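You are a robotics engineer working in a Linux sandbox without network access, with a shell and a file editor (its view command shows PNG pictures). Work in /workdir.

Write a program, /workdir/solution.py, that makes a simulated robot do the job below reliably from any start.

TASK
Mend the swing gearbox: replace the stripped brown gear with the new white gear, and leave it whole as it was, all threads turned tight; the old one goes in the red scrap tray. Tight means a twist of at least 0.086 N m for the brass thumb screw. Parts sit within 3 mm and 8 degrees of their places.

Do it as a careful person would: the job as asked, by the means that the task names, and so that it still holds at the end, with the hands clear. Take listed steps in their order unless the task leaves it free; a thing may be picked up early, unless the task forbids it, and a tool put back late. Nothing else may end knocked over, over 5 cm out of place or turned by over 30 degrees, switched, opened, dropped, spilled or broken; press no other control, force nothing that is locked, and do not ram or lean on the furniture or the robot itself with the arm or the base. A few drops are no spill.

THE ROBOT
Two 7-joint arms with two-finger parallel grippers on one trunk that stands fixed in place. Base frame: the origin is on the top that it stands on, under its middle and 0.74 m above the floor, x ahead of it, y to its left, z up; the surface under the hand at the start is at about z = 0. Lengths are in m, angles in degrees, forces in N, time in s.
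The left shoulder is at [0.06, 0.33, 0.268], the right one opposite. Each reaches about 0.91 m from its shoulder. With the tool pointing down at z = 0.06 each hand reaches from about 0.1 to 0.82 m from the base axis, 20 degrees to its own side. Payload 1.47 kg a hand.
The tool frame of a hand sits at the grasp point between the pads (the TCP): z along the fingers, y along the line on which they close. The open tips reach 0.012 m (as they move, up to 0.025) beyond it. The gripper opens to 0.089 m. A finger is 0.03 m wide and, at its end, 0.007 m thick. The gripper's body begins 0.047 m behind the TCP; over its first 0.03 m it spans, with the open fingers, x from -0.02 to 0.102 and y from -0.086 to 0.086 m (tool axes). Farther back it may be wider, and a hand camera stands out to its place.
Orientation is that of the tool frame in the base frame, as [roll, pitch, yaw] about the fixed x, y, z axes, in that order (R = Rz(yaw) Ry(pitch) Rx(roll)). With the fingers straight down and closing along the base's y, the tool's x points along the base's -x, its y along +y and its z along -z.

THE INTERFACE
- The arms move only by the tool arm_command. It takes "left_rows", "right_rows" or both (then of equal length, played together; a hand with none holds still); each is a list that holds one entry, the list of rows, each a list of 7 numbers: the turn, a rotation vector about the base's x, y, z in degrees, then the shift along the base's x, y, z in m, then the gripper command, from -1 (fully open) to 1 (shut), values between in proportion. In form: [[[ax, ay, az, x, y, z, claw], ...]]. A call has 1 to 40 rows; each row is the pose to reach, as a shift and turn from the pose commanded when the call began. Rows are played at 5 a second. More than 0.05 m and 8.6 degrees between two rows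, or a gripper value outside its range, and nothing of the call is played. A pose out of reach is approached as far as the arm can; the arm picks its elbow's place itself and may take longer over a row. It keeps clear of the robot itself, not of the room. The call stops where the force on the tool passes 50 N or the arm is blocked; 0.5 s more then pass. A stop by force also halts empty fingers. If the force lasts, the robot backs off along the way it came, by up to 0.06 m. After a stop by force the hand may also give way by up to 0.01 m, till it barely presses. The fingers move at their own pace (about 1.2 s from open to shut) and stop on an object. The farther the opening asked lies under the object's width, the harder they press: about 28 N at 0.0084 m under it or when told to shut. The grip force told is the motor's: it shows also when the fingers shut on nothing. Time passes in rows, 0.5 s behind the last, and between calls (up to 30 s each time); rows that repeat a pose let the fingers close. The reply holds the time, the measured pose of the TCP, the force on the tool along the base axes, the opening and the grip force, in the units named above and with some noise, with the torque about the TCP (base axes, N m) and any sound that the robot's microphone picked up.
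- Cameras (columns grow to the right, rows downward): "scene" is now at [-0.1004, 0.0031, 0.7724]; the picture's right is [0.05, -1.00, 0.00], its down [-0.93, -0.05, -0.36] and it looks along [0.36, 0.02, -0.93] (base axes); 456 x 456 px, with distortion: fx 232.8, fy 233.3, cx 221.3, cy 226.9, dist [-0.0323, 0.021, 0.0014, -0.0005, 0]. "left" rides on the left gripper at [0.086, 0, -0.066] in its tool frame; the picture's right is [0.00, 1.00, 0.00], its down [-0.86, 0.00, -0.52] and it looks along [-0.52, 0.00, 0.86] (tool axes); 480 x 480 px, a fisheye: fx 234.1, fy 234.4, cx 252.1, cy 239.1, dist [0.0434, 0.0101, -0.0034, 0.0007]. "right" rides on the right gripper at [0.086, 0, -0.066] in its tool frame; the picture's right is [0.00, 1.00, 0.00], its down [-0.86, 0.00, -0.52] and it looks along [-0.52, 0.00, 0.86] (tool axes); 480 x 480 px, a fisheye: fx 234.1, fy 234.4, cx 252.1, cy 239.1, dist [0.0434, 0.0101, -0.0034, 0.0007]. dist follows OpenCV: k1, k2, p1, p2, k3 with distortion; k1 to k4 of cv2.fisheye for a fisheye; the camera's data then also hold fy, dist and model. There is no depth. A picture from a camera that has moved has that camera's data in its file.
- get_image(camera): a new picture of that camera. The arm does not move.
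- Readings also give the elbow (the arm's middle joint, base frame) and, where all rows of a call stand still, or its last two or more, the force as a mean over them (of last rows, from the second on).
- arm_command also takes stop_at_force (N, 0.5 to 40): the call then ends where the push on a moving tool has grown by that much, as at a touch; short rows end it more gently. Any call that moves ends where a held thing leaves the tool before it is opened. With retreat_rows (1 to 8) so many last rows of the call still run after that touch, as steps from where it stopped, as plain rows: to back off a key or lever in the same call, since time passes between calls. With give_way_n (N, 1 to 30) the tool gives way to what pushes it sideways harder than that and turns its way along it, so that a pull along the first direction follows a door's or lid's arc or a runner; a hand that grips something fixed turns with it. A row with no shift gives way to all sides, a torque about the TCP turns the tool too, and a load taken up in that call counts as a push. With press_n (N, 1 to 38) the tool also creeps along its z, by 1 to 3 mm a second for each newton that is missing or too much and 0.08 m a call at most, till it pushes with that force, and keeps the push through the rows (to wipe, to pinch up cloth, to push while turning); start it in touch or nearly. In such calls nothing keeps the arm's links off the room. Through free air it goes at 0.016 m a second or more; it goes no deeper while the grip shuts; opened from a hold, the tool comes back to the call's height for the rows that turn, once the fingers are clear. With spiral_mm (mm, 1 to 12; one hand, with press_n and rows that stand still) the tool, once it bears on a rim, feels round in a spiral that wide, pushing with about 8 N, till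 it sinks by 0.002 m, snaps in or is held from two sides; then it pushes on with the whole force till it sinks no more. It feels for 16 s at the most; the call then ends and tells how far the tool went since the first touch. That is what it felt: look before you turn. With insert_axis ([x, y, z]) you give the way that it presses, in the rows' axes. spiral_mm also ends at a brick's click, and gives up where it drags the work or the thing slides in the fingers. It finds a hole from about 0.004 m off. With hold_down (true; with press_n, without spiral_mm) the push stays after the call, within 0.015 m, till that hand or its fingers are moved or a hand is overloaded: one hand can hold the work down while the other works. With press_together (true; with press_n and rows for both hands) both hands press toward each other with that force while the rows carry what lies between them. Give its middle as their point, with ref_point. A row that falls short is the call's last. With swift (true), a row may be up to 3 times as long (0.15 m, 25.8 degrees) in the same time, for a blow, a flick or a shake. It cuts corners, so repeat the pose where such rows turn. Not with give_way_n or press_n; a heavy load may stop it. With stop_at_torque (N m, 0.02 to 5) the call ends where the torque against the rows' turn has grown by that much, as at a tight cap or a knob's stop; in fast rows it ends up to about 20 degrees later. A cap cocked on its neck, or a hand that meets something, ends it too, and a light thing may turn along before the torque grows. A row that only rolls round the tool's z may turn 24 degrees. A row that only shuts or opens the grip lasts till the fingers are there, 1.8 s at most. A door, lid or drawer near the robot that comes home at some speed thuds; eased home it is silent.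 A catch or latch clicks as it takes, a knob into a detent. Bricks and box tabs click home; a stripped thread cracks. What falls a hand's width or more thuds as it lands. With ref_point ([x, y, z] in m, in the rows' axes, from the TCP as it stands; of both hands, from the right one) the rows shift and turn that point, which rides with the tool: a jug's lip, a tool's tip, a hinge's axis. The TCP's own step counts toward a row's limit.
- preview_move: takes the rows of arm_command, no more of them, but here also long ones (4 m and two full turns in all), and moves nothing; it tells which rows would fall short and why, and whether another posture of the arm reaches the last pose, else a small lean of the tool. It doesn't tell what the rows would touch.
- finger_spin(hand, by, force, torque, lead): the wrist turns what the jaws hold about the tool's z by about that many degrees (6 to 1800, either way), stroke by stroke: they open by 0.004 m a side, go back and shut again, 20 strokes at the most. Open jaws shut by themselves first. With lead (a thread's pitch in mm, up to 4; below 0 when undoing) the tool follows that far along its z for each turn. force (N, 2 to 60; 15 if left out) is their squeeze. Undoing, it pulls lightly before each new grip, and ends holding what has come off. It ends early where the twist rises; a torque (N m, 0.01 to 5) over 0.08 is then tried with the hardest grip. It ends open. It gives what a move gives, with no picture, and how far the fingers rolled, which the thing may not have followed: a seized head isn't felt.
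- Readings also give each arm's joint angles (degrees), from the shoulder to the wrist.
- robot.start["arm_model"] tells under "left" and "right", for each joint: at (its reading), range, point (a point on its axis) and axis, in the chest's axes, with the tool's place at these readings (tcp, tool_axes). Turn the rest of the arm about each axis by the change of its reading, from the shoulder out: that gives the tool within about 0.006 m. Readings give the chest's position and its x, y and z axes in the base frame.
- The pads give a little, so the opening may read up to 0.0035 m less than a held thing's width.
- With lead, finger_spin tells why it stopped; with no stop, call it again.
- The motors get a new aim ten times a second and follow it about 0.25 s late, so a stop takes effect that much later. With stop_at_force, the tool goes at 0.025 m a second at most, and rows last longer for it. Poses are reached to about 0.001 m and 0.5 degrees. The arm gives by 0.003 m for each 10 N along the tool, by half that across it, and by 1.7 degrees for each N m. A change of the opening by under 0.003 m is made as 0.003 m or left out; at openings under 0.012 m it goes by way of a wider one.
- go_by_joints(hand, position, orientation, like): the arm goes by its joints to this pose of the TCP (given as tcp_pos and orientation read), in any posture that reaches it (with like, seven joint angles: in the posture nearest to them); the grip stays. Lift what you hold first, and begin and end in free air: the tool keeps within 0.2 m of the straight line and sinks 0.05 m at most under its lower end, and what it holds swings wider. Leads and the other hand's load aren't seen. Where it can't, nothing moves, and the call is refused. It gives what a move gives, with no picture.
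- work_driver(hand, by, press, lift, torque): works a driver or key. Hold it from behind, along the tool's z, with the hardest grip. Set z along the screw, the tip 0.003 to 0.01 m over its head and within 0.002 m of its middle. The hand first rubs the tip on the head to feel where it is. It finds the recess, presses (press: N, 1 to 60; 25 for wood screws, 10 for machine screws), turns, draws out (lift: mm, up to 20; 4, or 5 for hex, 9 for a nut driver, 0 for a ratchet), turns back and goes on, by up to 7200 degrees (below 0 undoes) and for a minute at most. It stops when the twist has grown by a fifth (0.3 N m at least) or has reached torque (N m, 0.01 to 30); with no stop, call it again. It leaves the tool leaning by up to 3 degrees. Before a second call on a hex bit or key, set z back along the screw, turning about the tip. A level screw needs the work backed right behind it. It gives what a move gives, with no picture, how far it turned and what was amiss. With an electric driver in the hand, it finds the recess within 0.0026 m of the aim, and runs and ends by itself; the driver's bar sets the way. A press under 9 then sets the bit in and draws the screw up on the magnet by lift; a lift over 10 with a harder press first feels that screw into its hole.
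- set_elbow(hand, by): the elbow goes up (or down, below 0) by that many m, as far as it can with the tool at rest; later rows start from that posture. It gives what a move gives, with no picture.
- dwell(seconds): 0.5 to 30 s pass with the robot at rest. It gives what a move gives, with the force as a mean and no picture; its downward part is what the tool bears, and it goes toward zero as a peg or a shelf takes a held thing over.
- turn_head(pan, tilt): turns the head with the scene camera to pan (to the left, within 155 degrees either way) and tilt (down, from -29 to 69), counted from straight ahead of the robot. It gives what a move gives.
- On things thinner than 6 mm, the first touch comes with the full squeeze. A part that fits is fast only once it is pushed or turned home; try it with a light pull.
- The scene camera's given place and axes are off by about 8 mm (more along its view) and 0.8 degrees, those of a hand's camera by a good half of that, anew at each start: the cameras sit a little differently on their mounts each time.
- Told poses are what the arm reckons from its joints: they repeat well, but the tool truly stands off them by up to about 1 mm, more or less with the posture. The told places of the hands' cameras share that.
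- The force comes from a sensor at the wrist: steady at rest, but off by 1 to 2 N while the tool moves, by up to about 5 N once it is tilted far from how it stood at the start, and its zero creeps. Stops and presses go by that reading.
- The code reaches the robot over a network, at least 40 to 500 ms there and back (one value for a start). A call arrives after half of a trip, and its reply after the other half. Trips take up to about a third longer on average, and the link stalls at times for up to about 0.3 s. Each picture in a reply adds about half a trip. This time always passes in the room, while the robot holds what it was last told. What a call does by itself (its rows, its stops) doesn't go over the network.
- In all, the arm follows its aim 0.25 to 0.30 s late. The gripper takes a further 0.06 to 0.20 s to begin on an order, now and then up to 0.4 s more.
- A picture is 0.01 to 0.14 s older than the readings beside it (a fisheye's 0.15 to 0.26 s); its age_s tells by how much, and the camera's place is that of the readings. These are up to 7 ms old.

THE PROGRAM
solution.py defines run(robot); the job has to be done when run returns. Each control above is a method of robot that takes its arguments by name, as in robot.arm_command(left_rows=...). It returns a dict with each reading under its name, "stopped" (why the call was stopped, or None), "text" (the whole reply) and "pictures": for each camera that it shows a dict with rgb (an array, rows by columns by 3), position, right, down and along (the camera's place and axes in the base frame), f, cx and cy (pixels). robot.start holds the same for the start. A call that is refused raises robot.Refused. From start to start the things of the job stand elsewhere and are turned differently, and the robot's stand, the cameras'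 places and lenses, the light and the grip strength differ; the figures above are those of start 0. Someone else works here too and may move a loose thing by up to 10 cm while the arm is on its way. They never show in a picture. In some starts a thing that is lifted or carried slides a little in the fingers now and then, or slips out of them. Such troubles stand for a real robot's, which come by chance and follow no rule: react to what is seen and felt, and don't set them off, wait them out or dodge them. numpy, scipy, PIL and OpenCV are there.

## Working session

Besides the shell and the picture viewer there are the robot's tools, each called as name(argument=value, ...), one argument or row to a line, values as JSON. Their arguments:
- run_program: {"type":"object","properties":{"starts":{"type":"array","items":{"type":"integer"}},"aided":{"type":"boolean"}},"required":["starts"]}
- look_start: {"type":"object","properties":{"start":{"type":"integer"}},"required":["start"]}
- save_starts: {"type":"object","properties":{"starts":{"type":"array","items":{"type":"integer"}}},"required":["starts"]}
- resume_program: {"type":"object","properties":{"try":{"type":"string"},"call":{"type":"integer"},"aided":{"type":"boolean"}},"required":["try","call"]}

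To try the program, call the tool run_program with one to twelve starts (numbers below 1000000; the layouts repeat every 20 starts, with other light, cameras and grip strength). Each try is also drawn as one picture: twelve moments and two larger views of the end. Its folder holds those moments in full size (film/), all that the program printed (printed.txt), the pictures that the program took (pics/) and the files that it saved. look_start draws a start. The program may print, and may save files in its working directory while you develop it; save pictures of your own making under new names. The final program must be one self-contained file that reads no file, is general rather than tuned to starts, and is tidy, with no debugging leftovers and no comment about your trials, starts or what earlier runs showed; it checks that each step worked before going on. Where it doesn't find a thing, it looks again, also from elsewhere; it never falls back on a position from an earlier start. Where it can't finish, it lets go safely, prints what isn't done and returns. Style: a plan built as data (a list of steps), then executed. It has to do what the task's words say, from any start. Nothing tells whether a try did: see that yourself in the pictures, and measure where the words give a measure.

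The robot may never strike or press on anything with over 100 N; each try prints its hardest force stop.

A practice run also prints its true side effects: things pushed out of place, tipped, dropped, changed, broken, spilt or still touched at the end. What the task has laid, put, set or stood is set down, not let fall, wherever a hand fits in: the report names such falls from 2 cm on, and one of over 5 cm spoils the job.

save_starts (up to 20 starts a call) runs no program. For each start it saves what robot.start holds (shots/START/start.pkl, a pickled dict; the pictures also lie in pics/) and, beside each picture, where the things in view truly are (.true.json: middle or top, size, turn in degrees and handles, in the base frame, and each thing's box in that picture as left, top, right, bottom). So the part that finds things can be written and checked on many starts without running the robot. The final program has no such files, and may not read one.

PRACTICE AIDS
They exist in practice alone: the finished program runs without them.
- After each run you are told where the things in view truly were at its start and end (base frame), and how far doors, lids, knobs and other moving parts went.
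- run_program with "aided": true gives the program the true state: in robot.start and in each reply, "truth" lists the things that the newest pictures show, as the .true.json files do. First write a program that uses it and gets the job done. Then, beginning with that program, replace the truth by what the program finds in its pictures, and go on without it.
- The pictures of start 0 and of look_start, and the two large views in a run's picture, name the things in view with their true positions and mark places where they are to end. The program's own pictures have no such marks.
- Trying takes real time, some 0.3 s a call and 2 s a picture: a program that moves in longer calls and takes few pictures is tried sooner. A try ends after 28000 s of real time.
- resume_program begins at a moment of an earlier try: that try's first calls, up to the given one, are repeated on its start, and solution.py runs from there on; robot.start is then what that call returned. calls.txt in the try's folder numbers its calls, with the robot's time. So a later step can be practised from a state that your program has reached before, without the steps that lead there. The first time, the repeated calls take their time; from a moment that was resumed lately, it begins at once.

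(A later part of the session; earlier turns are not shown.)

```bash
cd /workdir; cat src/00_head.py src/10_shapes.py src/15_things.py src/20_view.py
```

```text
"""Mend the swing gearbox: swap the stripped brown gear for the new white one.

The right arm does the job. Its hand camera finds every thing by laying the outline of a
simple solid model on the edges in the picture. Lengths are in m, angles in degrees and
poses are 4 x 4 matrices in the robot's base frame.
"""
from contextlib import suppress
from dataclasses import dataclass, replace
from functools import cached_property, lru_cache
from itertools import islice, product, takewhile

import cv2
import numpy as np
from scipy import ndimage
from scipy.spatial.transform import Rotation


class Trouble(Exception):
    """A step could not be done."""


class Mishap(Trouble):
    """Something went wrong that another try may put right."""


# ---------------------------------------------------------------------------- poses

def shift(x=0.0, y=0.0, z=0.0):
    pose = np.eye(4)
    pose[:3, 3] = x, y, z
    return pose


def turn(x=0.0, y=0.0, z=0.0):
    """The pose that turns by this rotation vector."""
    pose = np.eye(4)
    pose[:3, :3] = cv2.Rodrigues(np.radians([x, y, z]))[0]
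    return pose


def inverse(pose):
    return np.linalg.inv(pose)


def carried(pose, points):
    """Points of a frame, given in the frame that the pose is counted in."""
    return np.asarray(points, float) @ pose[:3, :3].T + pose[:3, 3]


def turn_between(a, b):
    """The rotation vector, about the base's axes, that leads from pose a to pose b."""
    return Rotation.from_matrix(b[:3, :3] @ a[:3, :3].T).as_rotvec(degrees=True)


def heading(pose):
    """Where the pose's x axis points, seen from above."""
    return float(np.degrees(np.arctan2(pose[1, 0], pose[0, 0])))


def lean(pose):
    """The angle between the pose's z axis and straight up."""
    return float(np.degrees(np.arccos(np.clip(pose[2, 2], -1, 1))))


def azimuth_of(pose):
    """Where the pose's z axis leans to, seen from above."""
    return heading(pose @ turn(y=-90))


def apart(a, b):
    """The distance between two poses, seen from above."""
    return float(np.linalg.norm(a[:2, 3] - b[:2, 3]))


def wrapped(angle):
    return (angle + 180.0) % 360.0 - 180.0


def tool(stance):
    """The tool's pose for a stance (x, y, z, yaw, tilt).

    The fingers point down and the camera rides behind them, facing yaw. A tilt above 0 lowers the camera.
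    """
    return shift(*stance[:3]) @ turn(z=stance[3]) @ turn(y=180.0 - stance[4])


def raised(stance, by):
    return stance + np.array([0, 0, by, 0, 0])


def facing(stance, yaw):
    return np.array([*stance[:3], yaw, stance[4]])


def between(a, b, step, angle=7.5):
    """Even steps from stance a, which is left out, to stance b."""
    count = max(1, int(np.ceil(max(np.linalg.norm((b - a)[:3]) / step, np.linalg.norm((b - a)[3:]) / angle))))
    return [a + (b - a) * (index + 1) / count for index in range(count)]


def ramp(value, low, high):
    return np.clip((value - low) / (high - low), 0, 1)


# ---------------------------------------------------------------------------- solid models

@dataclass
class Cylinder:
    radius: float
    low: float
    high: float
    x: float = 0.0
    y: float = 0.0

    def depth(self, points):
        """How deep the points lie inside; below 0 outside."""
        across = self.radius - np.hypot(points[:, 0] - self.x, points[:, 1] - self.y)
        return np.minimum(across, np.minimum(points[:, 2] - self.low, self.high - points[:, 2]))

    def entry(self, eye, rays, trim):
        """How far along each ray it is met; infinite where it is missed."""
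        offset = eye[:2] - (self.x, self.y)
        square = rays[:, 0] ** 2 + rays[:, 1] ** 2 + 1e-12
        middle = -(rays[:, :2] @ offset) / square
        half = middle ** 2 - (offset @ offset - (self.radius - trim) ** 2) / square
        ends = (np.array([[self.low + trim], [self.high - trim]]) - eye[2]) / (rays[:, 2] + 1e-12)
        first = np.maximum(middle - np.sqrt(np.abs(half)), ends.min(0))
        last = np.minimum(middle + np.sqrt(np.abs(half)), ends.max(0))
        return np.where((half > 0) & (first < last) & (last > 0), first, np.inf)

    def edges(self):
        return [circle(self.radius, z, self.x, self.y) for z in (self.low, self.high)]

    def flanks(self, eye):
        """The two lines along which its side turns out of sight."""
        offset = eye[:2] - (self.x, self.y)
        reach = np.linalg.norm(offset)
        if reach <= self.radius:
            return []
        angles = np.arctan2(offset[1], offset[0]) + np.arccos(self.radius / reach) * np.array([-1, 1])
        feet = np.c_[self.x + self.radius * np.cos(angles), self.y + self.radius * np.sin(angles)]
        return [line([*foot, self.low], [*foot, self.high]) for foot in feet]


@dataclass
class Box:
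    low: tuple
    high: tuple

    def depth(self, points):
        return np.minimum(points - self.low, self.high - points).min(1)

    def entry(self, eye, rays, trim):
        ends = (np.array([np.add(self.low, trim), np.subtract(self.high, trim)]) - eye)[:, None] / (rays + 1e-12)
        first, last = ends.min(0).max(1), ends.max(0).min(1)
        return np.where((first < last) & (last > 0), first, np.inf)

    def edges(self):
        corners = np.array([[x, y, z] for x, y, z in np.ndindex(2, 2, 2)])
        places = np.where(corners, self.high, self.low)
        return [line(places[i], places[j]) for i in range(8) for j in range(i)
                if np.abs(corners[i] - corners[j]).sum() == 1]

    def flanks(self, eye):
        return []


def circle(radius, z, x=0.0, y=0.0):
    """Points on a level circle, each followed by the circle's direction there."""
    angles = np.linspace(0, 2 * np.pi, int(np.clip(radius * 4000, 14, 48)), endpoint=False)
    cos, sin, flat = np.cos(angles), np.sin(angles), np.zeros_like(angles)
    return np.c_[x + radius * cos, y + radius * sin, z + flat, -sin, cos, flat]


def line(a, b):
    """Points on a line, each followed by its direction."""
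    way = np.subtract(b, a)
    length = np.linalg.norm(way)
    count = int(length / 0.002)
    shares = (np.arange(count)[:, None] + 0.5) / max(count, 1)
    return np.c_[a + shares * way, np.tile(way / length, (count, 1))]


class Shape:
    """A body made of cylinders and boxes, with the rims of its holes as marks."""

    def __init__(self, solids, marks=()):
        self.solids = solids
        edges = [self._outer(edge, solid) for solid in solids for edge in solid.edges()]
        self.edges = np.vstack([*edges, *marks])

    def _outer(self, edge, owner):
        for solid in self.solids:
            if solid is not owner:
                edge = edge[solid.depth(edge[:, :3]) < -1e-4]
        return edge

    def outline(self, eye):
        """All lines that may show as edges from the eye, hidden or not."""
        return np.vstack([self.edges, *(flank for solid in self.solids for flank in solid.flanks(eye))])

    def entry(self, pose, rays, trim=0.0):
        """How far along rays from the origin the body at this pose is met."""
        eye, rays = inverse(pose)[:3, 3], rays @ pose[:3, :3]
        return np.min([solid.entry(eye, rays, trim) for solid in self.solids], axis=0)

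    def depth(self, pose, points):
        """How deep the points lie inside the body at this pose; below 0 outside."""
        points = carried(inverse(pose), points)
        return np.max([solid.depth(points) for solid in self.solids], axis=0)

    def points(self, pose):
        return carried(pose, self.edges[:, :3])


def gap_between(a, b):
    """The room between two bodies, each a shape with its pose; below 0 where they overlap."""
    return -max(a[0].depth(a[1], b[0].points(b[1])).max(), b[0].depth(b[1], a[0].points(a[1])).max())


# ---------------------------------------------------------------------------- the hand and the things

WIDEST = 0.089
SHOULDER = np.array([0.06, -0.33, 0.268])
OWN_BODY = Shape([Cylinder(0.06, 0, 0.32, *SHOULDER[:2]), Cylinder(0.045, 0, 0.5)])


def tip_reach(opening):
    """How far the fingertips stand beyond the TCP at this opening."""
    return float(np.interp(opening, [0, 0.012, 0.026, 0.035, 0.05, WIDEST], [0.0245, 0.0253, 0.0253, 0.0246, 0.023, 0.0124]))


@lru_cache(maxsize=None)
def _hand_shape(opening, whole):
    tip, gap = tip_reach(opening), opening / 2
    solids = [Box((-0.02, -0.06, -0.09), (0.032, 0.06, -0.043))]
    for inner, outer, end in ((0, 0.0075, tip), (0.004, 0.02, tip - 0.02), (0.004, 0.044, tip - 0.042)):
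        solids += [Box((-0.015, gap + inner, -0.06), (0.015, gap + outer, end)),
                   Box((-0.015, -gap - outer, -0.06), (0.015, -gap - inner, end))]
    if whole:
        solids += [Box((0, -0.028, -0.11), (0.102, 0.028, -0.047)), Cylinder(0.056, -0.17, -0.077), Cylinder(0.06, -0.26, -0.17)]
    return Shape(solids)


def hand_shape(opening, whole=False):
    """The hand in the tool frame: the whole of it, or only what its own camera sees."""
    return _hand_shape(round(opening, 3), whole)


@dataclass
class Hold:
    """A round section of a part for the pads: its middle on the axis, its width, and how far the tips reach past."""
    height: float
    width: float
    depth: float

    @property
    def opening(self):
        return self.width + 0.01


@dataclass
class Kind:
    """What a thing is like. Its frame stands at the foot of its axis, z up."""
    shape: Shape
    colour: str
    height: float
    radius: float
    rests: tuple = (0,)        # the leans at which it stays lying
    holds: tuple = ()          # the first is the one for fitting it
    round: bool = True
    rights_itself: float = 0   # let go at up to this lean, it comes to stand
    stand: str = "mat"         # where it stands safely

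    def resting(self, lean_angle, azimuth=0.0):
        """Its pose on the ground, with the middle of its axis over the origin and its top leaning to azimuth."""
        pose = turn(z=azimuth) @ turn(y=lean_angle) @ shift(z=-self.height / 2)
        lift = self.height / 2 if lean_angle % 180 == 0 else -self.shape.points(pose)[:, 2].min()
        return shift(z=lift) @ pose

    def resting_poses(self, step):
        """For each lean at which it rests, its poses on the ground this many degrees apart."""
        return [[self.resting(angle, azimuth) for azimuth in range(0, 1 if self.round and angle % 180 == 0 else 360, step)]
                for angle in self.rests]

    def middle(self, pose):
        return carried(pose, [0, 0, self.height / 2])


def gear_kind(colour, hub):
    shape = Shape([Cylinder(0.0127, 0.0002, 0.0096), Cylinder(hub / 2, 0.0096, 0.026)],
                  [circle(0.0034, 0.026), circle(0.0034, 0.0002)])
    return Kind(shape, colour, 0.026, 0.014, (0, 90, 109, 180), (Hold(0.021, hub, 0.0045), Hold(0.005, 0.025, 0.004)),
                rights_itself=25)


EAR = 0.04           # from the shaft to each screw
PITCH = 0.0008
THREAD_TURNS = 5.6
BLOCK_HOLE = 0.022   # from the screw block's middle to each hole

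NEW_GEAR = gear_kind("pale", 0.014)
OLD_GEAR = gear_kind("brown", 0.0133)
KNOB = Kind(Shape([Cylinder(0.0098, 0.0012, 0.0196)], [circle(0.0034, 0.0012)]),
            "dark", 0.02, 0.012, (0, 90, 180), (Hold(0.01, 0.0198, 0.008),), rights_itself=20)
SCREW = Kind(Shape([Cylinder(0.002, 0.001, 0.0082), Cylinder(0.0049, 0.0082, 0.0164), Cylinder(0.0087, 0.0164, 0.0278)]),
             "brass", 0.028, 0.012, (0, 67, 90, 180), (Hold(0.022, 0.018, 0.0055), Hold(0.019, 0.018, 0.003)), stand="block")
COVER = Kind(Shape([Box((-0.028, -0.0503, 0), (0.028, 0.0237, 0.003)), Box((-0.0482, -0.009, 0), (0.0482, 0.009, 0.003)),
                    Cylinder(0.012, 0.003, 0.017)],
                   [circle(0.0033, 0.017), circle(0.0026, 0.003, -EAR), circle(0.0026, 0.003, EAR)]),
             "pale", 0.017, 0.045, holds=(Hold(0.01, 0.0235, 0.0053),), round=False)
BLOCK = Kind(Shape([Box((-0.04, -0.02, 0), (0.04, 0.02, 0.018))],
                   [circle(0.0027, 0.018, -BLOCK_HOLE), circle(0.0027, 0.018, BLOCK_HOLE)]),
             "wood", 0.018, 0.035, round=False)
TRAY = Kind(Shape([Box((-0.05, -0.04, 0), (0.05, 0.04, 0.024))]), "red", 0.024, 0.05, round=False)
TRAY_WALLS = Shape([Box((-0.05, -0.04, 0), (0.05, 0.04, 0.004)),
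                    Box((-0.05, -0.04, 0), (-0.046, 0.04, 0.024)), Box((0.046, -0.04, 0), (0.05, 0.04, 0.024)),
                    Box((-0.05, -0.04, 0), (0.05, -0.036, 0.024)), Box((-0.05, 0.036, 0), (0.05, 0.04, 0.024))])

# The gearbox's frame stands on the bench under the long shaft, x along the screws, y toward the motor.
STAND = Shape([Box((-0.045, -0.0448, 0), (0.0797, 0.1053, 0.022)), Box((-0.0216, 0.055, 0.022), (0.0586, 0.069, 0.1006))])
WORKS = Shape([Box((-0.028, -0.05, 0.022), (0.028, 0.024, 0.055)), Cylinder(0.003, 0.055, 0.106),
               Box((-0.028, -0.05, 0.055), (0.028, -0.047, 0.0715)), Box((-0.028, 0.021, 0.055), (0.028, 0.024, 0.0715)),
               Box((-0.048, -0.008, 0.055), (-0.025, 0.008, 0.0715)), Box((0.025, -0.008, 0.055), (0.048, 0.008, 0.0715)),
               Box((-0.028, -0.05, 0.055), (-0.025, 0.024, 0.0715)), Box((0.025, -0.05, 0.055), (0.028, 0.024, 0.0715)),
               Box((-0.004, 0.025, 0.022), (0.041, 0.036, 0.082)), Box((-0.014, 0.036, 0.022), (0.051, 0.098, 0.094)),
               Box((0.015, 0.098, 0.057), (0.022, 0.16, 0.065))])
FIXING_TABS = Shape([Box((0.007, -0.066, 0), (0.028, 0.126, 0.005))])
SHAFT_TOP = 0.106
COVER_TOP = 0.075


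@dataclass(eq=False)
class Thing:
    name: str
    kind: Kind
    seat: np.ndarray = None    # its place in the gearbox's frame
    rise: float = 0.0          # how far above that it stands till it is pressed or screwed home
    pose: np.ndarray = None    # where it was last known to be
    nest: str = "loose"        # "seat", "block", "hand", "loose", or "fallen": loose in a pose measured from several sides
    firm: bool = False         # pressed on or screwed in
    doubted: bool = False      # it fell, or a grip on it failed, since it was last measured
    missed_at: tuple = ()      # where a close look didn't show it

    @property
    def is_plain(self):
        """Whether one view is enough to tell how it stands."""
        stands = self.kind is not SCREW and lean(self.pose) < 1 and self.pose[2, 3] < 0.005
        return self.nest == "seat" or not self.doubted and (self.nest != "loose" or stands)

    @property
    def body(self):
        return (TRAY_WALLS if self.kind is TRAY else self.kind.shape), self.pose


# ---------------------------------------------------------------------------- pictures

CELL = 0.002
CORNER = np.array([0.0, -0.64])
GRID = CORNER + CELL * np.stack(np.meshgrid(np.arange(360), np.arange(560), indexing="ij"), axis=-1)
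GRID_HEIGHT = 0.01


def cells(points):
    """The index of the bench's grid under each point."""
    index = np.rint((np.asarray(points)[..., :2] - CORNER) / CELL).astype(int)
    return tuple(np.moveaxis(np.clip(index, 0, np.subtract(GRID.shape[:2], 1)), -1, 0))


def level(xy, z):
    return np.concatenate([xy, np.full((*xy.shape[:-1], 1), z)], axis=-1)


def camera_pose(picture):
    pose = shift(*picture["position"])
    pose[:3, :3] = Rotation.from_matrix(np.c_[picture["right"], picture["down"], picture["along"]]).as_matrix()
    return pose


def sample(image, pixels):
    pixels = pixels.astype(np.float32)
    return cv2.remap(image, pixels[..., 0], pixels[..., 1], cv2.INTER_LINEAR)


class View:
    """A picture of the hand's fisheye camera.

    The mount is where the camera is meant to sit on the tool; the error is how far it sits off that.
    """

    def __init__(self, picture, opening, mount, error):
        self.rgb = cv2.GaussianBlur(picture["rgb"].astype(np.float32), (0, 0), 0.7)
        self.focal = np.array([picture["f"], picture["fy"]])
        self.centre = np.array([picture["cx"], picture["cy"]])
        self.lens = np.asarray(picture["dist"], float)
        self.told = camera_pose(picture)
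        self.tool = self.told @ inverse(mount)
        self.hand = hand_shape(opening)
        self.correct(error)

    def correct(self, error):
        self.camera = self.told @ error
        self.to_camera = inverse(self.camera)

    def _bent(self, angle):
        return angle * np.polyval([*self.lens[::-1], 1.0], angle ** 2)

    def pixels(self, points):
        """The pixels of points that are given in the camera's frame."""
        aside = np.maximum(np.linalg.norm(points[..., :2], axis=-1, keepdims=True), 1e-9)
        angle = np.minimum(np.arctan2(aside, points[..., 2:]), 1.6)
        return self.centre + self.focal * points[..., :2] * self._bent(angle) / aside

    def project(self, points):
        return self.pixels(carried(self.to_camera, points))

    def shows(self, points, hand_margin=0.0):
        """Which of these points of the camera's frame lie well within the picture and clear of the hand."""
        pixels = self.pixels(points)
        shown = np.all((pixels > 5) & (pixels < np.subtract(self.rgb.shape[1::-1], 6)), axis=-1)
        shown &= np.linalg.norm((pixels - self.centre) / self.focal, axis=-1) < 1.08
        shown[shown] = self.hand.entry(self.to_camera @ self.tool, points[shown], -hand_margin) > 1
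        return shown

    @cached_property
    def shown(self):
        """Which cells of the bench's grid the picture shows."""
        return self.shows(carried(self.to_camera, level(GRID, GRID_HEIGHT)), 0.002)

    @cached_property
    def colours(self):
        """For each colour, how well each pixel fits it. Colours are judged against the green of the mat."""
        tones = np.log(self.rgb + 2)
        near = self.shown & (np.abs(GRID[..., 0] - 0.27) < 0.17) & (np.abs(GRID[..., 1] + 0.05) < 0.45)
        bench = sample(tones, self.project(level(GRID, GRID_HEIGHT)))[near if near.sum() > 500 else self.shown]
        green = bench[:, 1] - bench[:, 0]
        tones = tones - np.median(bench[np.abs(green - np.percentile(green, 88)) < 0.06], axis=0)
        light, red, yellow = tones.mean(-1), tones[..., 0] - tones[..., 1], tones[..., 1] - tones[..., 2]
        mat = 1 - ramp(np.hypot(red, yellow), 0.07, 0.15)
        grey = (1 - mat) * ramp(red, 0.42, 0.34) * ramp(np.abs(yellow), 0.24, 0.16)
        return {
            "mat": mat * ramp(light, -1.3, -1.0),
            "pale": grey * ramp(light, -0.75, -0.25),
            "dark": np.maximum(grey * ramp(light, -0.05, -0.3), ramp(light, -0.8, -1.1) * ramp(yellow, 0.3, 0.2)),
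            "brass": ramp(yellow, 0.42, 0.58) * ramp(red, 0.8, 0.7),
            "wood": ramp(red, 0.28, 0.36) * ramp(red, 0.62, 0.54) * ramp(yellow, 0.12, 0.2) * ramp(yellow, 0.6, 0.5),
            "brown": ramp(red, 0.4, 0.5) * ramp(yellow, 0.18, 0.32),
            "red": ramp(red, 0.6, 0.85) * ramp(yellow, 0.45, 0.3),
        }

    def top(self, colour, z=GRID_HEIGHT):
        """How well the picture fits a colour over the bench's grid, taken at height z."""
        return sample(self.colours[colour], self.project(level(GRID, z))) * self.shown

    def contour(self, scene, around=()):
        """For each body of a scene in the camera's frame: its edge points in sight, with their directions."""
        blockers = [*scene, *((shape, self.to_camera @ pose) for shape, pose in around)]
        found = []
        for shape, pose in scene:
            outline = shape.outline(inverse(pose)[:3, 3])
            points = carried(pose, outline[:, :3])
            seen = self.shows(points, 0.0005)
            for other, other_pose in blockers:
                seen &= other.entry(other_pose, points, 0.00005) > 1
            found.append(outline[seen])
        return found

    def normals(self, outline, pose):
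        """The pixels of outline points, and the picture's direction across the outline at each."""
        pixels = self.pixels(carried(pose, outline[:, :3]))
        along = self.pixels(carried(pose, outline[:, :3] + 1e-4 * outline[:, 3:])) - pixels
        along /= np.maximum(np.linalg.norm(along, axis=1, keepdims=True), 1e-9)
        return pixels, along[:, ::-1] * (1, -1)

    def contrast(self, pixels, normals, offsets):
        """The change of colour per pixel across each outline point, at these offsets from it."""
        def colours(at):
            spots = pixels[:, None] + normals[:, None] * at[None, :, None]
            beside = normals[:, None, ::-1] * (0.8, -0.8)
            return sample(self.rgb, spots + beside) + sample(self.rgb, spots - beside)
        return np.linalg.norm(colours(offsets + 0.6) - colours(offsets - 0.6), axis=-1) / 2.4


@dataclass
class Fit:
    values: np.ndarray
    support: float = 0.0   # the share of the outline that lies on an edge
    count: int = 0         # the number of outline points in sight


def nearest_edges(view, pixels, normals, reach):
    """For each outline point: the offset of the likeliest edge within about reach pixels, and its weight."""
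    offsets = np.arange(-2 * reach - 1, 2 * reach + 1.01, 0.5)
    contrast = view.contrast(pixels, normals, offsets)
    before, here, after = contrast[:, :-2], contrast[:, 1:-1], contrast[:, 2:]
    merit = np.where((here > before) & (here >= after), here / (here + 12), 0.0)
    merit *= np.exp(-0.5 * (offsets[1:-1] / reach) ** 2)
    best = np.arange(len(pixels)), merit.argmax(1)
    fine = 0.25 * (after - before)[best] / np.maximum((2 * here - before - after)[best], 1e-6)
    weight = np.where(merit[best] > 0, ramp(here[best], 2, 9), 0.0)
    return offsets[1:-1][best[1]] + np.clip(fine, -0.25, 0.25), weight


def fit_outline(views, scene, start, spread, reaches=(3, 2, 1.5, 1, 1), around=()):
    """Moves the values from start till the outlines of scene(values, view) lie on the views' edges.

    The scene is a list of shapes with their poses in the camera's frame. Spread tells how far each
    value may be off. The bodies around, given in the base frame, only hide things.
    """
    start, spread = np.array(start, float), np.array(spread, float)
    fit = Fit(start)
    for reach in reaches:
        slopes, gaps, weights = [], [], []
        for view in views:
            bodies = scene(fit.values, view)
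            nudged = [scene(fit.values + 0.01 * step, view) for step in np.diag(spread)]
            for index, outline in enumerate(view.contour(bodies, around)):
                if len(outline):
                    pixels, normals = view.normals(outline, bodies[index][1])
                    moves = [view.pixels(carried(other[index][1], outline[:, :3])) - pixels for other in nudged]
                    gap, weight = nearest_edges(view, pixels, normals, reach)
                    slopes.append(100 * np.sum(np.array(moves) * normals, axis=-1).T)
                    gaps.append(gap)
                    weights.append(weight)
        if not gaps:
            return Fit(fit.values)
        slope, gap, weight = np.vstack(slopes), np.concatenate(gaps), np.concatenate(weights)
        step = np.zeros(len(start))
        for _ in range(6):
            trust = weight / (1 + ((gap - slope @ step) / (0.5 * reach)) ** 2) ** 2
            normal = slope.T @ (slope * trust[:, None]) + np.eye(len(start))
            step = np.linalg.solve(normal, slope.T @ (gap * trust) - (fit.values - start) / spread)
        fit = Fit(fit.values + step * spread, float(np.mean(weight * (np.abs(gap - slope @ step) < 0.8))), len(gap))
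    return fit


def fit_pose(views, kind, pose, spread, around=(), reaches=(3, 2, 1.5, 1, 1)):
    """Refines a thing's pose: shifts along and turns about the base's axes, within spread. Gives the pose and the fit."""
    middle = shift(*kind.middle(pose))
    rest = inverse(middle) @ pose
    free = np.nonzero(spread)[0]

    def placed(values):
        change = np.zeros(6)
        change[free] = values
        return shift(*change[:3]) @ middle @ turn(*change[3:]) @ rest

    fit = fit_outline(views, lambda values, view: [(kind.shape, view.to_camera @ placed(values))],
                      np.zeros(len(free)), np.array(spread)[free], reaches, around)
    return placed(fit.values), fit


def colour_share(view, kind, pose, around=()):
    """How much of what would show of a thing at this pose has its colour."""
    corners = kind.shape.points(view.to_camera @ pose)
    pairs = np.random.default_rng(0).integers(len(corners), size=(2, 400))
    points = corners[pairs].mean(0)
    reach = kind.shape.entry(view.to_camera @ pose, points)
    seen = np.isfinite(reach) & view.shows(points)
    for shape, other in around:
        seen &= shape.entry(view.to_camera @ other, points) > reach
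    if seen.sum() < 60:
        return 0.0
    return float(sample(view.colours[kind.colour], view.pixels(points[seen])[None]).mean())
```

```bash
cd /workdir; cat src/30_bench.py src/40_arm.py
```

```text
# ---------------------------------------------------------------------------- what is known of the bench

LOOK_ALIKE = [{"pale"}, {"brass", "brown"}]


@dataclass
class Sighting:
    merit: float
    pose: np.ndarray
    nest: str = "loose"


class Bench:
    """The things on the bench and the room between them, as the pictures showed them."""

    def __init__(self):
        self.knob = Thing("knob", KNOB, shift(z=0.095), 0.0014)
        self.screws = [Thing(name, SCREW, shift(x, 0, 0.067), PITCH * THREAD_TURNS)
                       for name, x in (("near screw", -EAR), ("far screw", EAR))]
        self.cover = Thing("cover", COVER, shift(z=0.072))
        self.old_gear = Thing("brown gear", OLD_GEAR, shift(z=0.056))
        self.new_gear = Thing("white gear", NEW_GEAR, shift(z=0.056))
        self.block = Thing("screw block", BLOCK)
        self.tray = Thing("scrap tray", TRAY)
        self.things = [self.knob, *self.screws, self.cover, self.old_gear, self.new_gear, self.block, self.tray]
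        self.gearbox = None
        self.clutter = np.zeros(GRID.shape[:2])

    def seat_of(self, part):
        return self.gearbox @ part.seat

    def holes(self):
        """The poses of screws that stand in the block."""
        return [self.block.pose @ shift(side * BLOCK_HOLE, 0, 0.01) for side in (-1, 1)]

    def bodies(self, but=()):
        fixed = [] if self.gearbox is None else [(shape, self.gearbox) for shape in (STAND, WORKS, FIXING_TABS)]
        return fixed + [thing.body for thing in self.things
                        if thing.pose is not None and thing.nest != "hand" and thing not in but]

    def note(self, thing, sighting):
        """Takes in where a thing was seen. Screws that stand in the block go along with it."""
        if thing is self.block and thing.pose is not None:
            if abs(wrapped(heading(sighting.pose) - heading(thing.pose))) > 90:
                sighting.pose = sighting.pose @ turn(z=180)
            for screw in self.screws:
                if screw.nest == "block":
                    screw.pose = sighting.pose @ inverse(thing.pose) @ screw.pose
        thing.pose, thing.nest = sighting.pose, sighting.nest

    # -- room

    def map_out(self, views):
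        """Marks what these views show as bare mat, and gives everything unknown a height.

        Small things count as 3 cm high. What fills the far side is the leaflet, whose face leans back.
        """
        known = ndimage.binary_dilation(self._footprints(), iterations=8)
        for view in views:
            known |= ndimage.binary_opening(view.top("mat", 0) > 0.6, iterations=2)
        taken = ndimage.binary_opening(~known, iterations=2)
        wide = ndimage.binary_opening(taken, np.ones((35, 35))) & (GRID[..., 0] > 0.3)
        tall = ndimage.binary_dilation(wide, np.ones((3, 3)), iterations=12, mask=taken)
        behind = CELL * np.cumsum(tall, axis=0) * tall
        self.clutter = ndimage.maximum_filter(np.maximum(0.03 * taken, np.minimum(2.8 * behind, 0.275)), size=7)

    def _footprints(self, but=()):
        covered = np.zeros(GRID.shape[:2], np.uint8)
        for shape, pose in self.bodies(but):
            cv2.fillConvexPoly(covered, cv2.convexHull(np.c_[cells(shape.points(pose))[::-1]].astype(np.int32)), 1)
        return covered > 0

    def room(self, bodies, but=()):
        """The least room that these bodies leave to all that stands on the bench."""
        least = 0.05
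        for body in bodies:
            points = body[0].points(body[1])
            under = self.clutter[cells(points)]
            least = min(least, (points[:, 2] - under)[under > 0].min(initial=least))
            low, high = points.min(0) - least, points.max(0) + least
            for other in [*self.bodies(but), (OWN_BODY, np.eye(4))]:
                corners = other[0].points(other[1])
                if np.all(corners.max(0) > low) and np.all(corners.min(0) < high):
                    least = min(least, gap_between(body, other))
        return least

    def bare_spots(self, part):
        """Places on the mat with room for a part, the handiest first."""
        size = np.hypot(*part.kind.shape.edges[:, :2].T).max()
        bare = CELL * ndimage.distance_transform_edt(~self._footprints([part]) & (self.clutter == 0)) - size
        reach = np.linalg.norm(GRID - SHOULDER[:2], axis=-1)
        merit = np.minimum(bare, 0.05) - 0.2 * np.linalg.norm(GRID - self.gearbox[:2, 3], axis=-1)
        merit = np.where(bare > 0.015, merit - 0.5 * np.abs(reach - np.clip(reach, 0.26, 0.45)), -1)
        spots = []
        while merit.max() > -1 and len(spots) < 6:
            spots.append(GRID.reshape(-1, 2)[merit.argmax()])
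            merit[np.linalg.norm(GRID - spots[-1], axis=-1) < 0.05] = -1
        return spots

    def avoid(self, pose):
        """Marks a place where something unknown was felt."""
        near = np.linalg.norm(GRID - pose[:2, 3], axis=-1) < 0.02
        self.clutter[near] = np.maximum(self.clutter[near], 0.03)

    def is_at(self, part, goal):
        middle = part.kind.middle(part.pose)
        if goal == "tray":
            return TRAY.shape.depth(self.tray.pose, middle[None])[0] > 0.003
        if goal == "mat":
            return middle[2] < 0.02
        return part.nest == goal

    # -- finding things

    def find_gearbox(self, views):
        """Takes the gearbox to be where most of the views show it. False if none does."""
        poses = [seen.pose for seen in map(self._gearbox_in, views) if seen.merit > 0.15]
        if poses:
            marks = np.array([carried(pose, [0, 0.05, 0]) for pose in poses])
            typical = poses[np.linalg.norm(marks - marks[:, None], axis=-1).sum(0).argmin()]
            self._set_gearbox(shift(*np.median(poses, axis=0)[:2, 3]) @ turn(z=heading(typical)))
        return bool(poses)

    @staticmethod
    def _gearbox_in(view):
        """The best match for a dark knob between two brass heads, over a pale cover."""
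        def around(colour, z):
            return cv2.GaussianBlur(view.top(colour, z), (0, 0), 0.004 / CELL)
        brass, dark, pale = around("brass", 0.095), around("dark", 0.115), around("pale", 0.075)
        places = GRID[dark > 0.4]
        best = Sighting(0.0, None)
        for angle in range(-180, 180, 3) if len(places) else ():
            def at(x, y):
                return cells(places + carried(turn(z=angle), [x, y, 0])[:2])
            merit = dark[at(0, 0)] * brass[at(-EAR, 0)] * brass[at(EAR, 0)] * pale[at(-0.018, -0.04)] * pale[at(0.018, -0.04)]
            if merit.max() > best.merit:
                best = Sighting(float(merit.max()), shift(*places[merit.argmax()]) @ turn(z=angle))
        return best

    def measure_gearbox(self, views):
        """Fits the closed gearbox and the camera's error on its mount to views from several sides."""
        parts = [self.knob, self.cover, *self.screws]

        def error(values):
            return shift(*values[3:6]) @ turn(*values[6:])

        def scene(values, view):
            box = inverse(view.told @ error(values)) @ shift(*values[:2]) @ turn(z=values[2])
            return [(STAND, box), *((part.kind.shape, box @ part.seat) for part in parts)]

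        start = [*self.gearbox[:2, 3], heading(self.gearbox), *np.zeros(6)]
        spread = [0.008, 0.008, 4, 0.005, 0.005, 0.005, 0.6, 0.6, 0.6]
        fit = fit_outline(views, scene, start, spread, (14, 12, 10, 8, 6, 4, 3, 2, 1.5, 1, 1), [(WORKS, self.gearbox)])
        self._set_gearbox(shift(*fit.values[:2]) @ turn(z=fit.values[2]))
        return error(fit.values), fit.support

    def _set_gearbox(self, pose):
        self.gearbox = pose
        for part in (self.knob, self.cover, self.old_gear, *self.screws):
            part.pose, part.nest, part.firm = self.seat_of(part), "seat", part.kind in (KNOB, SCREW)

    def find(self, thing, view):
        """The likeliest sighting of a thing in a view, or None."""
        around = self.bodies(but=[thing])
        sightings = [self._in_nest(thing, view, pose, nest, around) for pose, nest in self._nests(thing)]
        for place in self._peaks(thing.kind, view):
            sightings += self._loose(thing, view, place, around)
        sightings = [seen for seen in sightings if seen is not None and not self._is_other(thing, seen)]
        for seen in sightings:
            seen.merit -= 0.2 * sum(apart(seen.pose, missed) < 0.015 for missed in thing.missed_at)
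            if thing.pose is not None:
                seen.merit += 0.2 * ramp(apart(seen.pose, thing.pose), 0.15, 0)
        return max((seen for seen in sightings if seen.merit > 1.1), key=lambda seen: seen.merit, default=None)

    def _nests(self, thing):
        if thing.seat is None:
            return []
        seat = self.seat_of(thing)
        nests = [(seat @ turn(z=angle), "seat") for angle in ((0,) if thing.kind.round else range(-24, 25, 4))]
        if thing.kind is SCREW:
            nests += [(seat @ shift(z=thing.rise), "seat"), *((hole, "block") for hole in self.holes())]
        if thing.nest == "fallen":
            nests.append((thing.pose, "fallen"))
        return nests

    def _is_other(self, thing, seen):
        """Whether something else is known to be there."""
        middle = thing.kind.middle(seen.pose)
        loose = seen.nest == "loose"
        if loose and thing.pose is not None and self.clutter[cells(middle)] > 0:
            return True
        if thing.kind.colour == "pale" and FIXING_TABS.depth(self.gearbox, middle[None] - (0, 0, 0.013))[0] > -0.003:
            return True
        return any(other is not thing and other.nest != "hand" and other.pose is not None
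                   and (other.kind is thing.kind or loose and {other.kind.colour, thing.kind.colour} in LOOK_ALIKE)
                   and other.kind.shape.depth(other.pose, middle[None])[0] > -0.003 for other in self.things)

    def _in_nest(self, thing, view, pose, nest, around):
        if np.linalg.norm(pose[:3, 3] - view.camera[:3, 3]) > 0.3:
            return None
        kind = thing.kind
        spread = (0.0003, 0.0003, 0.002, 0, 0, 0 if kind.round else 3) if nest == "seat" else (0.002, 0.002, 0, 0, 0, 0)
        found, fit = fit_pose([view], kind, pose, spread, around, (4, 3, 2, 1.5, 1, 1))
        share = colour_share(view, kind, found, around)
        if fit.count < 25 or fit.support < 0.35 or share < 0.45 or np.linalg.norm(found[:3, 3] - pose[:3, 3]) > 0.004:
            return None
        if abs(found[2, 3] - pose[2, 3]) < 0.001:
            found[2, 3] = pose[2, 3]
        return Sighting(fit.support + share + 0.3, found, nest)

    @staticmethod
    def _peaks(kind, view):
        """Places of the grid where a patch of the thing's colour and size stands out."""
        colour = view.top(kind.colour)
        size = 0.6 * kind.radius / CELL
        response = cv2.GaussianBlur(colour, (0, 0), size) - cv2.GaussianBlur(colour, (0, 0), 2.5 * size)
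        peaks = (response == ndimage.maximum_filter(response, int(3 * size))) & (response > 0.1)
        return GRID[peaks][np.argsort(-response[peaks])[:14]]

    def _loose(self, thing, view, place, around):
        """Sightings near a place of the grid, one for each way in which the thing may rest there."""
        kind, eye = thing.kind, view.camera[:3, 3]
        ray = np.append(place, GRID_HEIGHT) - eye
        ground = 0.0
        if kind.holds:
            bearers = self.bodies(but=[other for other in self.things if other.kind.round or other is thing])
            reach = min(shape.entry(shift(*-eye) @ pose, ray[None])[0] for shape, pose in bearers)
            ground = eye[2] + reach * ray[2] if np.isfinite(reach) else 0.0

        def on_ray(spot, z):
            return eye[:2] + (spot - eye[:2]) * (eye[2] - z) / (eye[2] - GRID_HEIGHT)

        half = int((1.5 * kind.radius + 0.018) / CELL * eye[2] / max(eye[2] - ground, 0.05))
        slack = int((0.4 * kind.radius + 0.006) / CELL)
        steps = CELL * np.arange(-half - slack, half + slack + 1)
        patch = level(place + np.stack(np.meshgrid(steps, steps, indexing="ij"), axis=-1), GRID_HEIGHT)
        shown = view.shows(carried(view.to_camera, patch), 0.001)
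        colour, mat = (sample(view.colours[name], view.project(patch)) * shown for name in (kind.colour, "mat"))
        rays = (patch[slack:-slack, slack:-slack] - eye).reshape(-1, 3)
        sightings = []
        for rests in kind.resting_poses(15):
            trials = []
            for rest in shift(z=ground) @ rests:
                height = kind.middle(rest)[2]
                inner = np.isfinite(kind.shape.entry(shift(*-eye) @ shift(*on_ray(place, height)) @ rest, rays))
                inner = inner.reshape(2 * half + 1, -1).astype(np.float32)
                ring = cv2.dilate(inner, np.ones((7, 7))) - inner
                if inner.sum() and ring.sum():
                    match = cv2.matchTemplate(colour, inner / inner.sum() - ring / ring.sum(), cv2.TM_CCORR)
                    i, j = np.unravel_index(match.argmax(), match.shape)
                    on_mat = np.sum(mat[i:i + len(ring), j:j + len(ring)] * ring) / ring.sum()
                    if match[i, j] > 0.3 and (ground > 0 or on_mat > 0.2):
                        spot = on_ray(place + CELL * np.array([i - slack, j - slack]), height)
                        trials.append((float(match[i, j]), shift(*spot) @ rest))
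            for match, pose in sorted(trials, key=lambda trial: -trial[0])[:3]:
                spread = (0.003, 0.003, 0, 0, 0, 10 * (len(rests) > 1))
                pose, fit = fit_pose([view], kind, pose, spread, around, (4, 3, 2, 1.5, 1, 1))
                if fit.count >= 20 and fit.support > 0.3:
                    sightings.append(Sighting(match + fit.support, pose))
        return sightings

    def find_fallen(self, part, views):
        """The pose of a part that may lie any way round, from close views on several sides; None if they don't show it."""
        kind, around = part.kind, self.bodies(but=[part])
        steps = np.arange(-0.016, 0.017, 0.002)
        points = kind.middle(part.pose) + np.stack(np.meshgrid(steps, steps, 1.5 * steps), axis=-1).reshape(-1, 3)
        agreed = np.ones(len(points))
        for view in views:
            blur = 0.4 * kind.radius * view.focal[0] / np.linalg.norm(kind.middle(part.pose) - view.camera[:3, 3])
            agreed *= 0.1 + sample(cv2.GaussianBlur(view.colours[kind.colour], (0, 0), blur), view.project(points)[None])[0]
        patch = points[agreed.argmax()]
        bulk = kind.shape.edges[:, :3].mean(0)

        def fitted(pose, tumbles, reaches):
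            spread = (0.003, 0.003, 0.003, 12, 12, 12) if tumbles else (0.004, 0.004, 0, 0, 0, 12)
            pose, fit = fit_pose(views, kind, pose, spread, around, reaches)
            share = np.mean([colour_share(view, kind, pose, around) for view in views])
            return Sighting(fit.support * (fit.count > 50) + share + 0.1 * (not tumbles), pose, "fallen")

        def best_of(starts, tumbles):
            rough = sorted((fitted(pose, tumbles, (6, 4, 2)) for pose in starts), key=lambda seen: -seen.merit)
            return [fitted(seen.pose, tumbles, (3, 2, 1.5, 1, 1)) for seen in rough[:6]]

        on_mat = [shift(*(patch - carried(rest, bulk))[:2]) @ rest for rests in kind.resting_poses(30) for rest in rests]
        anyhow = [shift(*patch) @ turn(z=azimuth) @ turn(y=angle) @ shift(*-bulk) for angle in range(0, 181, 22)
                  for azimuth in np.linspace(0, 360, int(1 + 14 * np.sin(np.radians(angle))), endpoint=False)]
        if not kind.round:
            on_mat = [part.pose]
            anyhow = [shift(z=z) @ part.pose @ turn(x, y) for x, y, z in product((-20, 0, 20), (-20, 0, 20), (0, 0.01))]
        sightings = best_of(on_mat, False) + best_of([part.pose, *anyhow], True)
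        return max((seen for seen in sightings if seen.merit > 1.1 and not self._is_other(part, seen)),
                   key=lambda seen: seen.merit, default=None)

    def follow(self, thing, view, load):
        """Refines the pose of a thing that lies half hidden under the hand. False if it is no longer there."""
        around = [*self.bodies(but=[thing]), load]
        pose, fit = fit_pose([view], thing.kind, thing.pose, (0.002, 0.002, 0, 0, 0, 2), around, (5, 4, 3, 2, 1.5, 1, 1))
        if fit.support < 0.3 or apart(pose, thing.pose) > 0.005 or colour_share(view, thing.kind, pose, around) < 0.5:
            return False
        self.note(thing, Sighting(fit.support, pose))
        return True


# ---------------------------------------------------------------------------- the arm

HOME = np.array([0.3, -0.2, 0.27, -90.0, 0.0])
HOME_JOINTS = [28, -40, 0, 145, 0, 70, -60]
LEFT_PARK = np.array([0.22, 0.5, 0.35])


def within_reach(stance):
    """The stance with its yaw counted within the wrist's range, or None if the arm can't take it."""
    wrist = carried(tool(stance), [0, 0, -0.247]) - SHOULDER
    middle = np.degrees(np.arctan2(wrist[1], wrist[0])) - 180
    off = wrapped(stance[3] - middle)
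    return facing(stance, middle + off) if 0.175 < np.linalg.norm(wrist) < 0.68 and abs(off) < 155 else None


class Arm:
    """The right arm, moved from stance to stance."""

    def __init__(self, robot):
        self.robot, self.reply = robot, robot.start
        self.mount = inverse(self.pose) @ camera_pose(robot.start["pictures"]["right"])
        self.camera_error = np.eye(4)
        self.opening = WIDEST
        self.sounds = ""
        self.aim = HOME
        self._take_stock()

    @property
    def pose(self):
        pose = shift(*self.reply["right_tcp_pos"])
        pose[:3, :3] = Rotation.from_euler("xyz", self.reply["right_orientation"], degrees=True).as_matrix()
        return pose

    @property
    def width(self):
        return self.reply["right_grip_width"]

    def _call(self, name, **arguments):
        self.reply = getattr(self.robot, name)(**arguments)
        self.sounds += str(self.reply.get("heard") or "")

    def _take_stock(self):
        """Counts on from where the tool is measured to be."""
        self.commanded = self.pose
        yaw = self.aim[3] + wrapped(heading(self.pose @ turn(z=90)) - 90 - self.aim[3])
        self.aim = np.array([*self.pose[:3, 3], yaw, self.aim[4]])

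    def _rows(self, stances, openings):
        rows, last = [], np.zeros(3)
        for stance, opening in zip(stances, openings):
            short = turn_between(self.commanded, tool(stance))
            long = short * (1 - 360 / max(np.linalg.norm(short), 1e-9))
            last = short if np.linalg.norm(short - last) < np.linalg.norm(long - last) else long
            rows.append(np.r_[last, stance[:3] - self.commanded[:3, 3], 1 - 2 * opening / WIDEST].tolist())
        return [rows]

    def make_ready(self):
        """Parks the left hand and brings the right one over the bench."""
        way = between(np.zeros(5), np.r_[LEFT_PARK - self.reply["left_tcp_pos"], 0, 0], 0.03)
        self._call("arm_command", left_rows=[[[0, 0, 0, *step[:3].tolist(), -1] for step in way]])
        angles = Rotation.from_matrix(tool(HOME)[:3, :3]).as_euler("xyz", degrees=True)
        self._call("go_by_joints", hand="right", position=HOME[:3].tolist(), orientation=angles.tolist(), like=HOME_JOINTS)
        self.aim = HOME
        self._take_stock()

    def look(self):
        picture = self.robot.get_image(camera="right")["pictures"]["right"]
        return View(picture, self.width, self.mount, self.camera_error)

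    def can_follow(self, corners):
        """Whether the robot reckons that it reaches all these stances in turn."""
        way = [stance for a, b in zip([self.aim, *corners], corners) for stance in between(a, b, 0.3, 80)]
        reply = self.robot.preview_move(right_rows=self._rows(way, [self.opening] * len(way)))
        return "every row is in reach" in reply["text"]

    def play(self, stances, openings=None, **options):
        """One call through these stances. Tells whether it was stopped."""
        openings = openings or [self.opening] * len(stances)
        self._call("arm_command", right_rows=self._rows(stances, openings), **options)
        self.aim, self.commanded, self.opening = stances[-1], tool(stances[-1]), openings[-1]
        if self.reply["stopped"] or "press_n" in options:
            self._take_stock()
        return bool(self.reply["stopped"])

    def go(self, stance, step=0.03, **options):
        """A straight move through free air. What it falls short by is made up for in the next one."""
        way = between(self.aim, stance, step)
        if any(self.play(way[first:first + 20], **options) for first in range(0, len(way), 20)):
            return True
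        short = np.clip((self.pose[:3, 3] - stance[:3]) / 2, -0.0007, 0.0007)
        self.commanded = shift(*self.pose[:3, 3] - short - stance[:3]) @ tool(stance)
        self.commanded[:3, :3] = (turn(*turn_between(tool(stance), self.pose) / 2) @ tool(stance))[:3, :3]
        return False

    def is_at(self, stance, within):
        turned = np.linalg.norm(turn_between(self.pose, tool(stance)))
        return turned < 3 and np.linalg.norm(self.pose[:3, 3] - stance[:3]) < within

    def settle(self, stance):
        for _ in range(4):
            if np.allclose(self.aim, stance) and apart(self.pose, tool(stance)) < 0.0003 or self.go(stance, 0.005):
                return

    def lower(self, stance, step=0.002, force=3):
        """Feels its way down to a stance. Tells whether something bore it up on the way."""
        stopped_at = np.inf
        while self.go(stance, step, stop_at_force=force):
            if stopped_at - self.aim[2] < 0.0007:
                return True
            stopped_at, step = self.aim[2], 0.001
        return False

    def is_held_down(self):
        """A light pull on what the fingers hold. If it gives, the hand stays up."""
        start, height = self.aim, self.pose[2, 3]
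        self.play(between(start, raised(start, 0.004), 0.001), stop_at_force=5)
        if self.pose[2, 3] - height > 0.0025:
            return False
        self.play([start])
        return True

    def set_fingers(self, opening):
        self._call("arm_command", right_rows=[[[0, 0, 0, 0, 0, 0, 1 - 2 * opening / WIDEST]] * 2])
        self.opening = opening
        if self.reply["stopped"]:
            self._take_stock()

    def press(self, force, rows=2, **options):
        """Presses straight down where it stands. With a spiral, tells whether that found a way in."""
        self._take_stock()
        self.commanded = tool(self.aim)
        self.play([self.aim] * rows, press_n=force, **options)
        return "it sank" in self.reply["text"]

    def twist(self, torque):
        """Turns the screw between the fingers on with the hardest grip. Tells whether the twist rose to the torque."""
        self._call("finger_spin", hand="right", by=90, force=60, torque=torque, lead=1000 * PITCH)
        self._take_stock()
        self.opening = self.width
        return "rose to the torque" in self.reply["text"]
```

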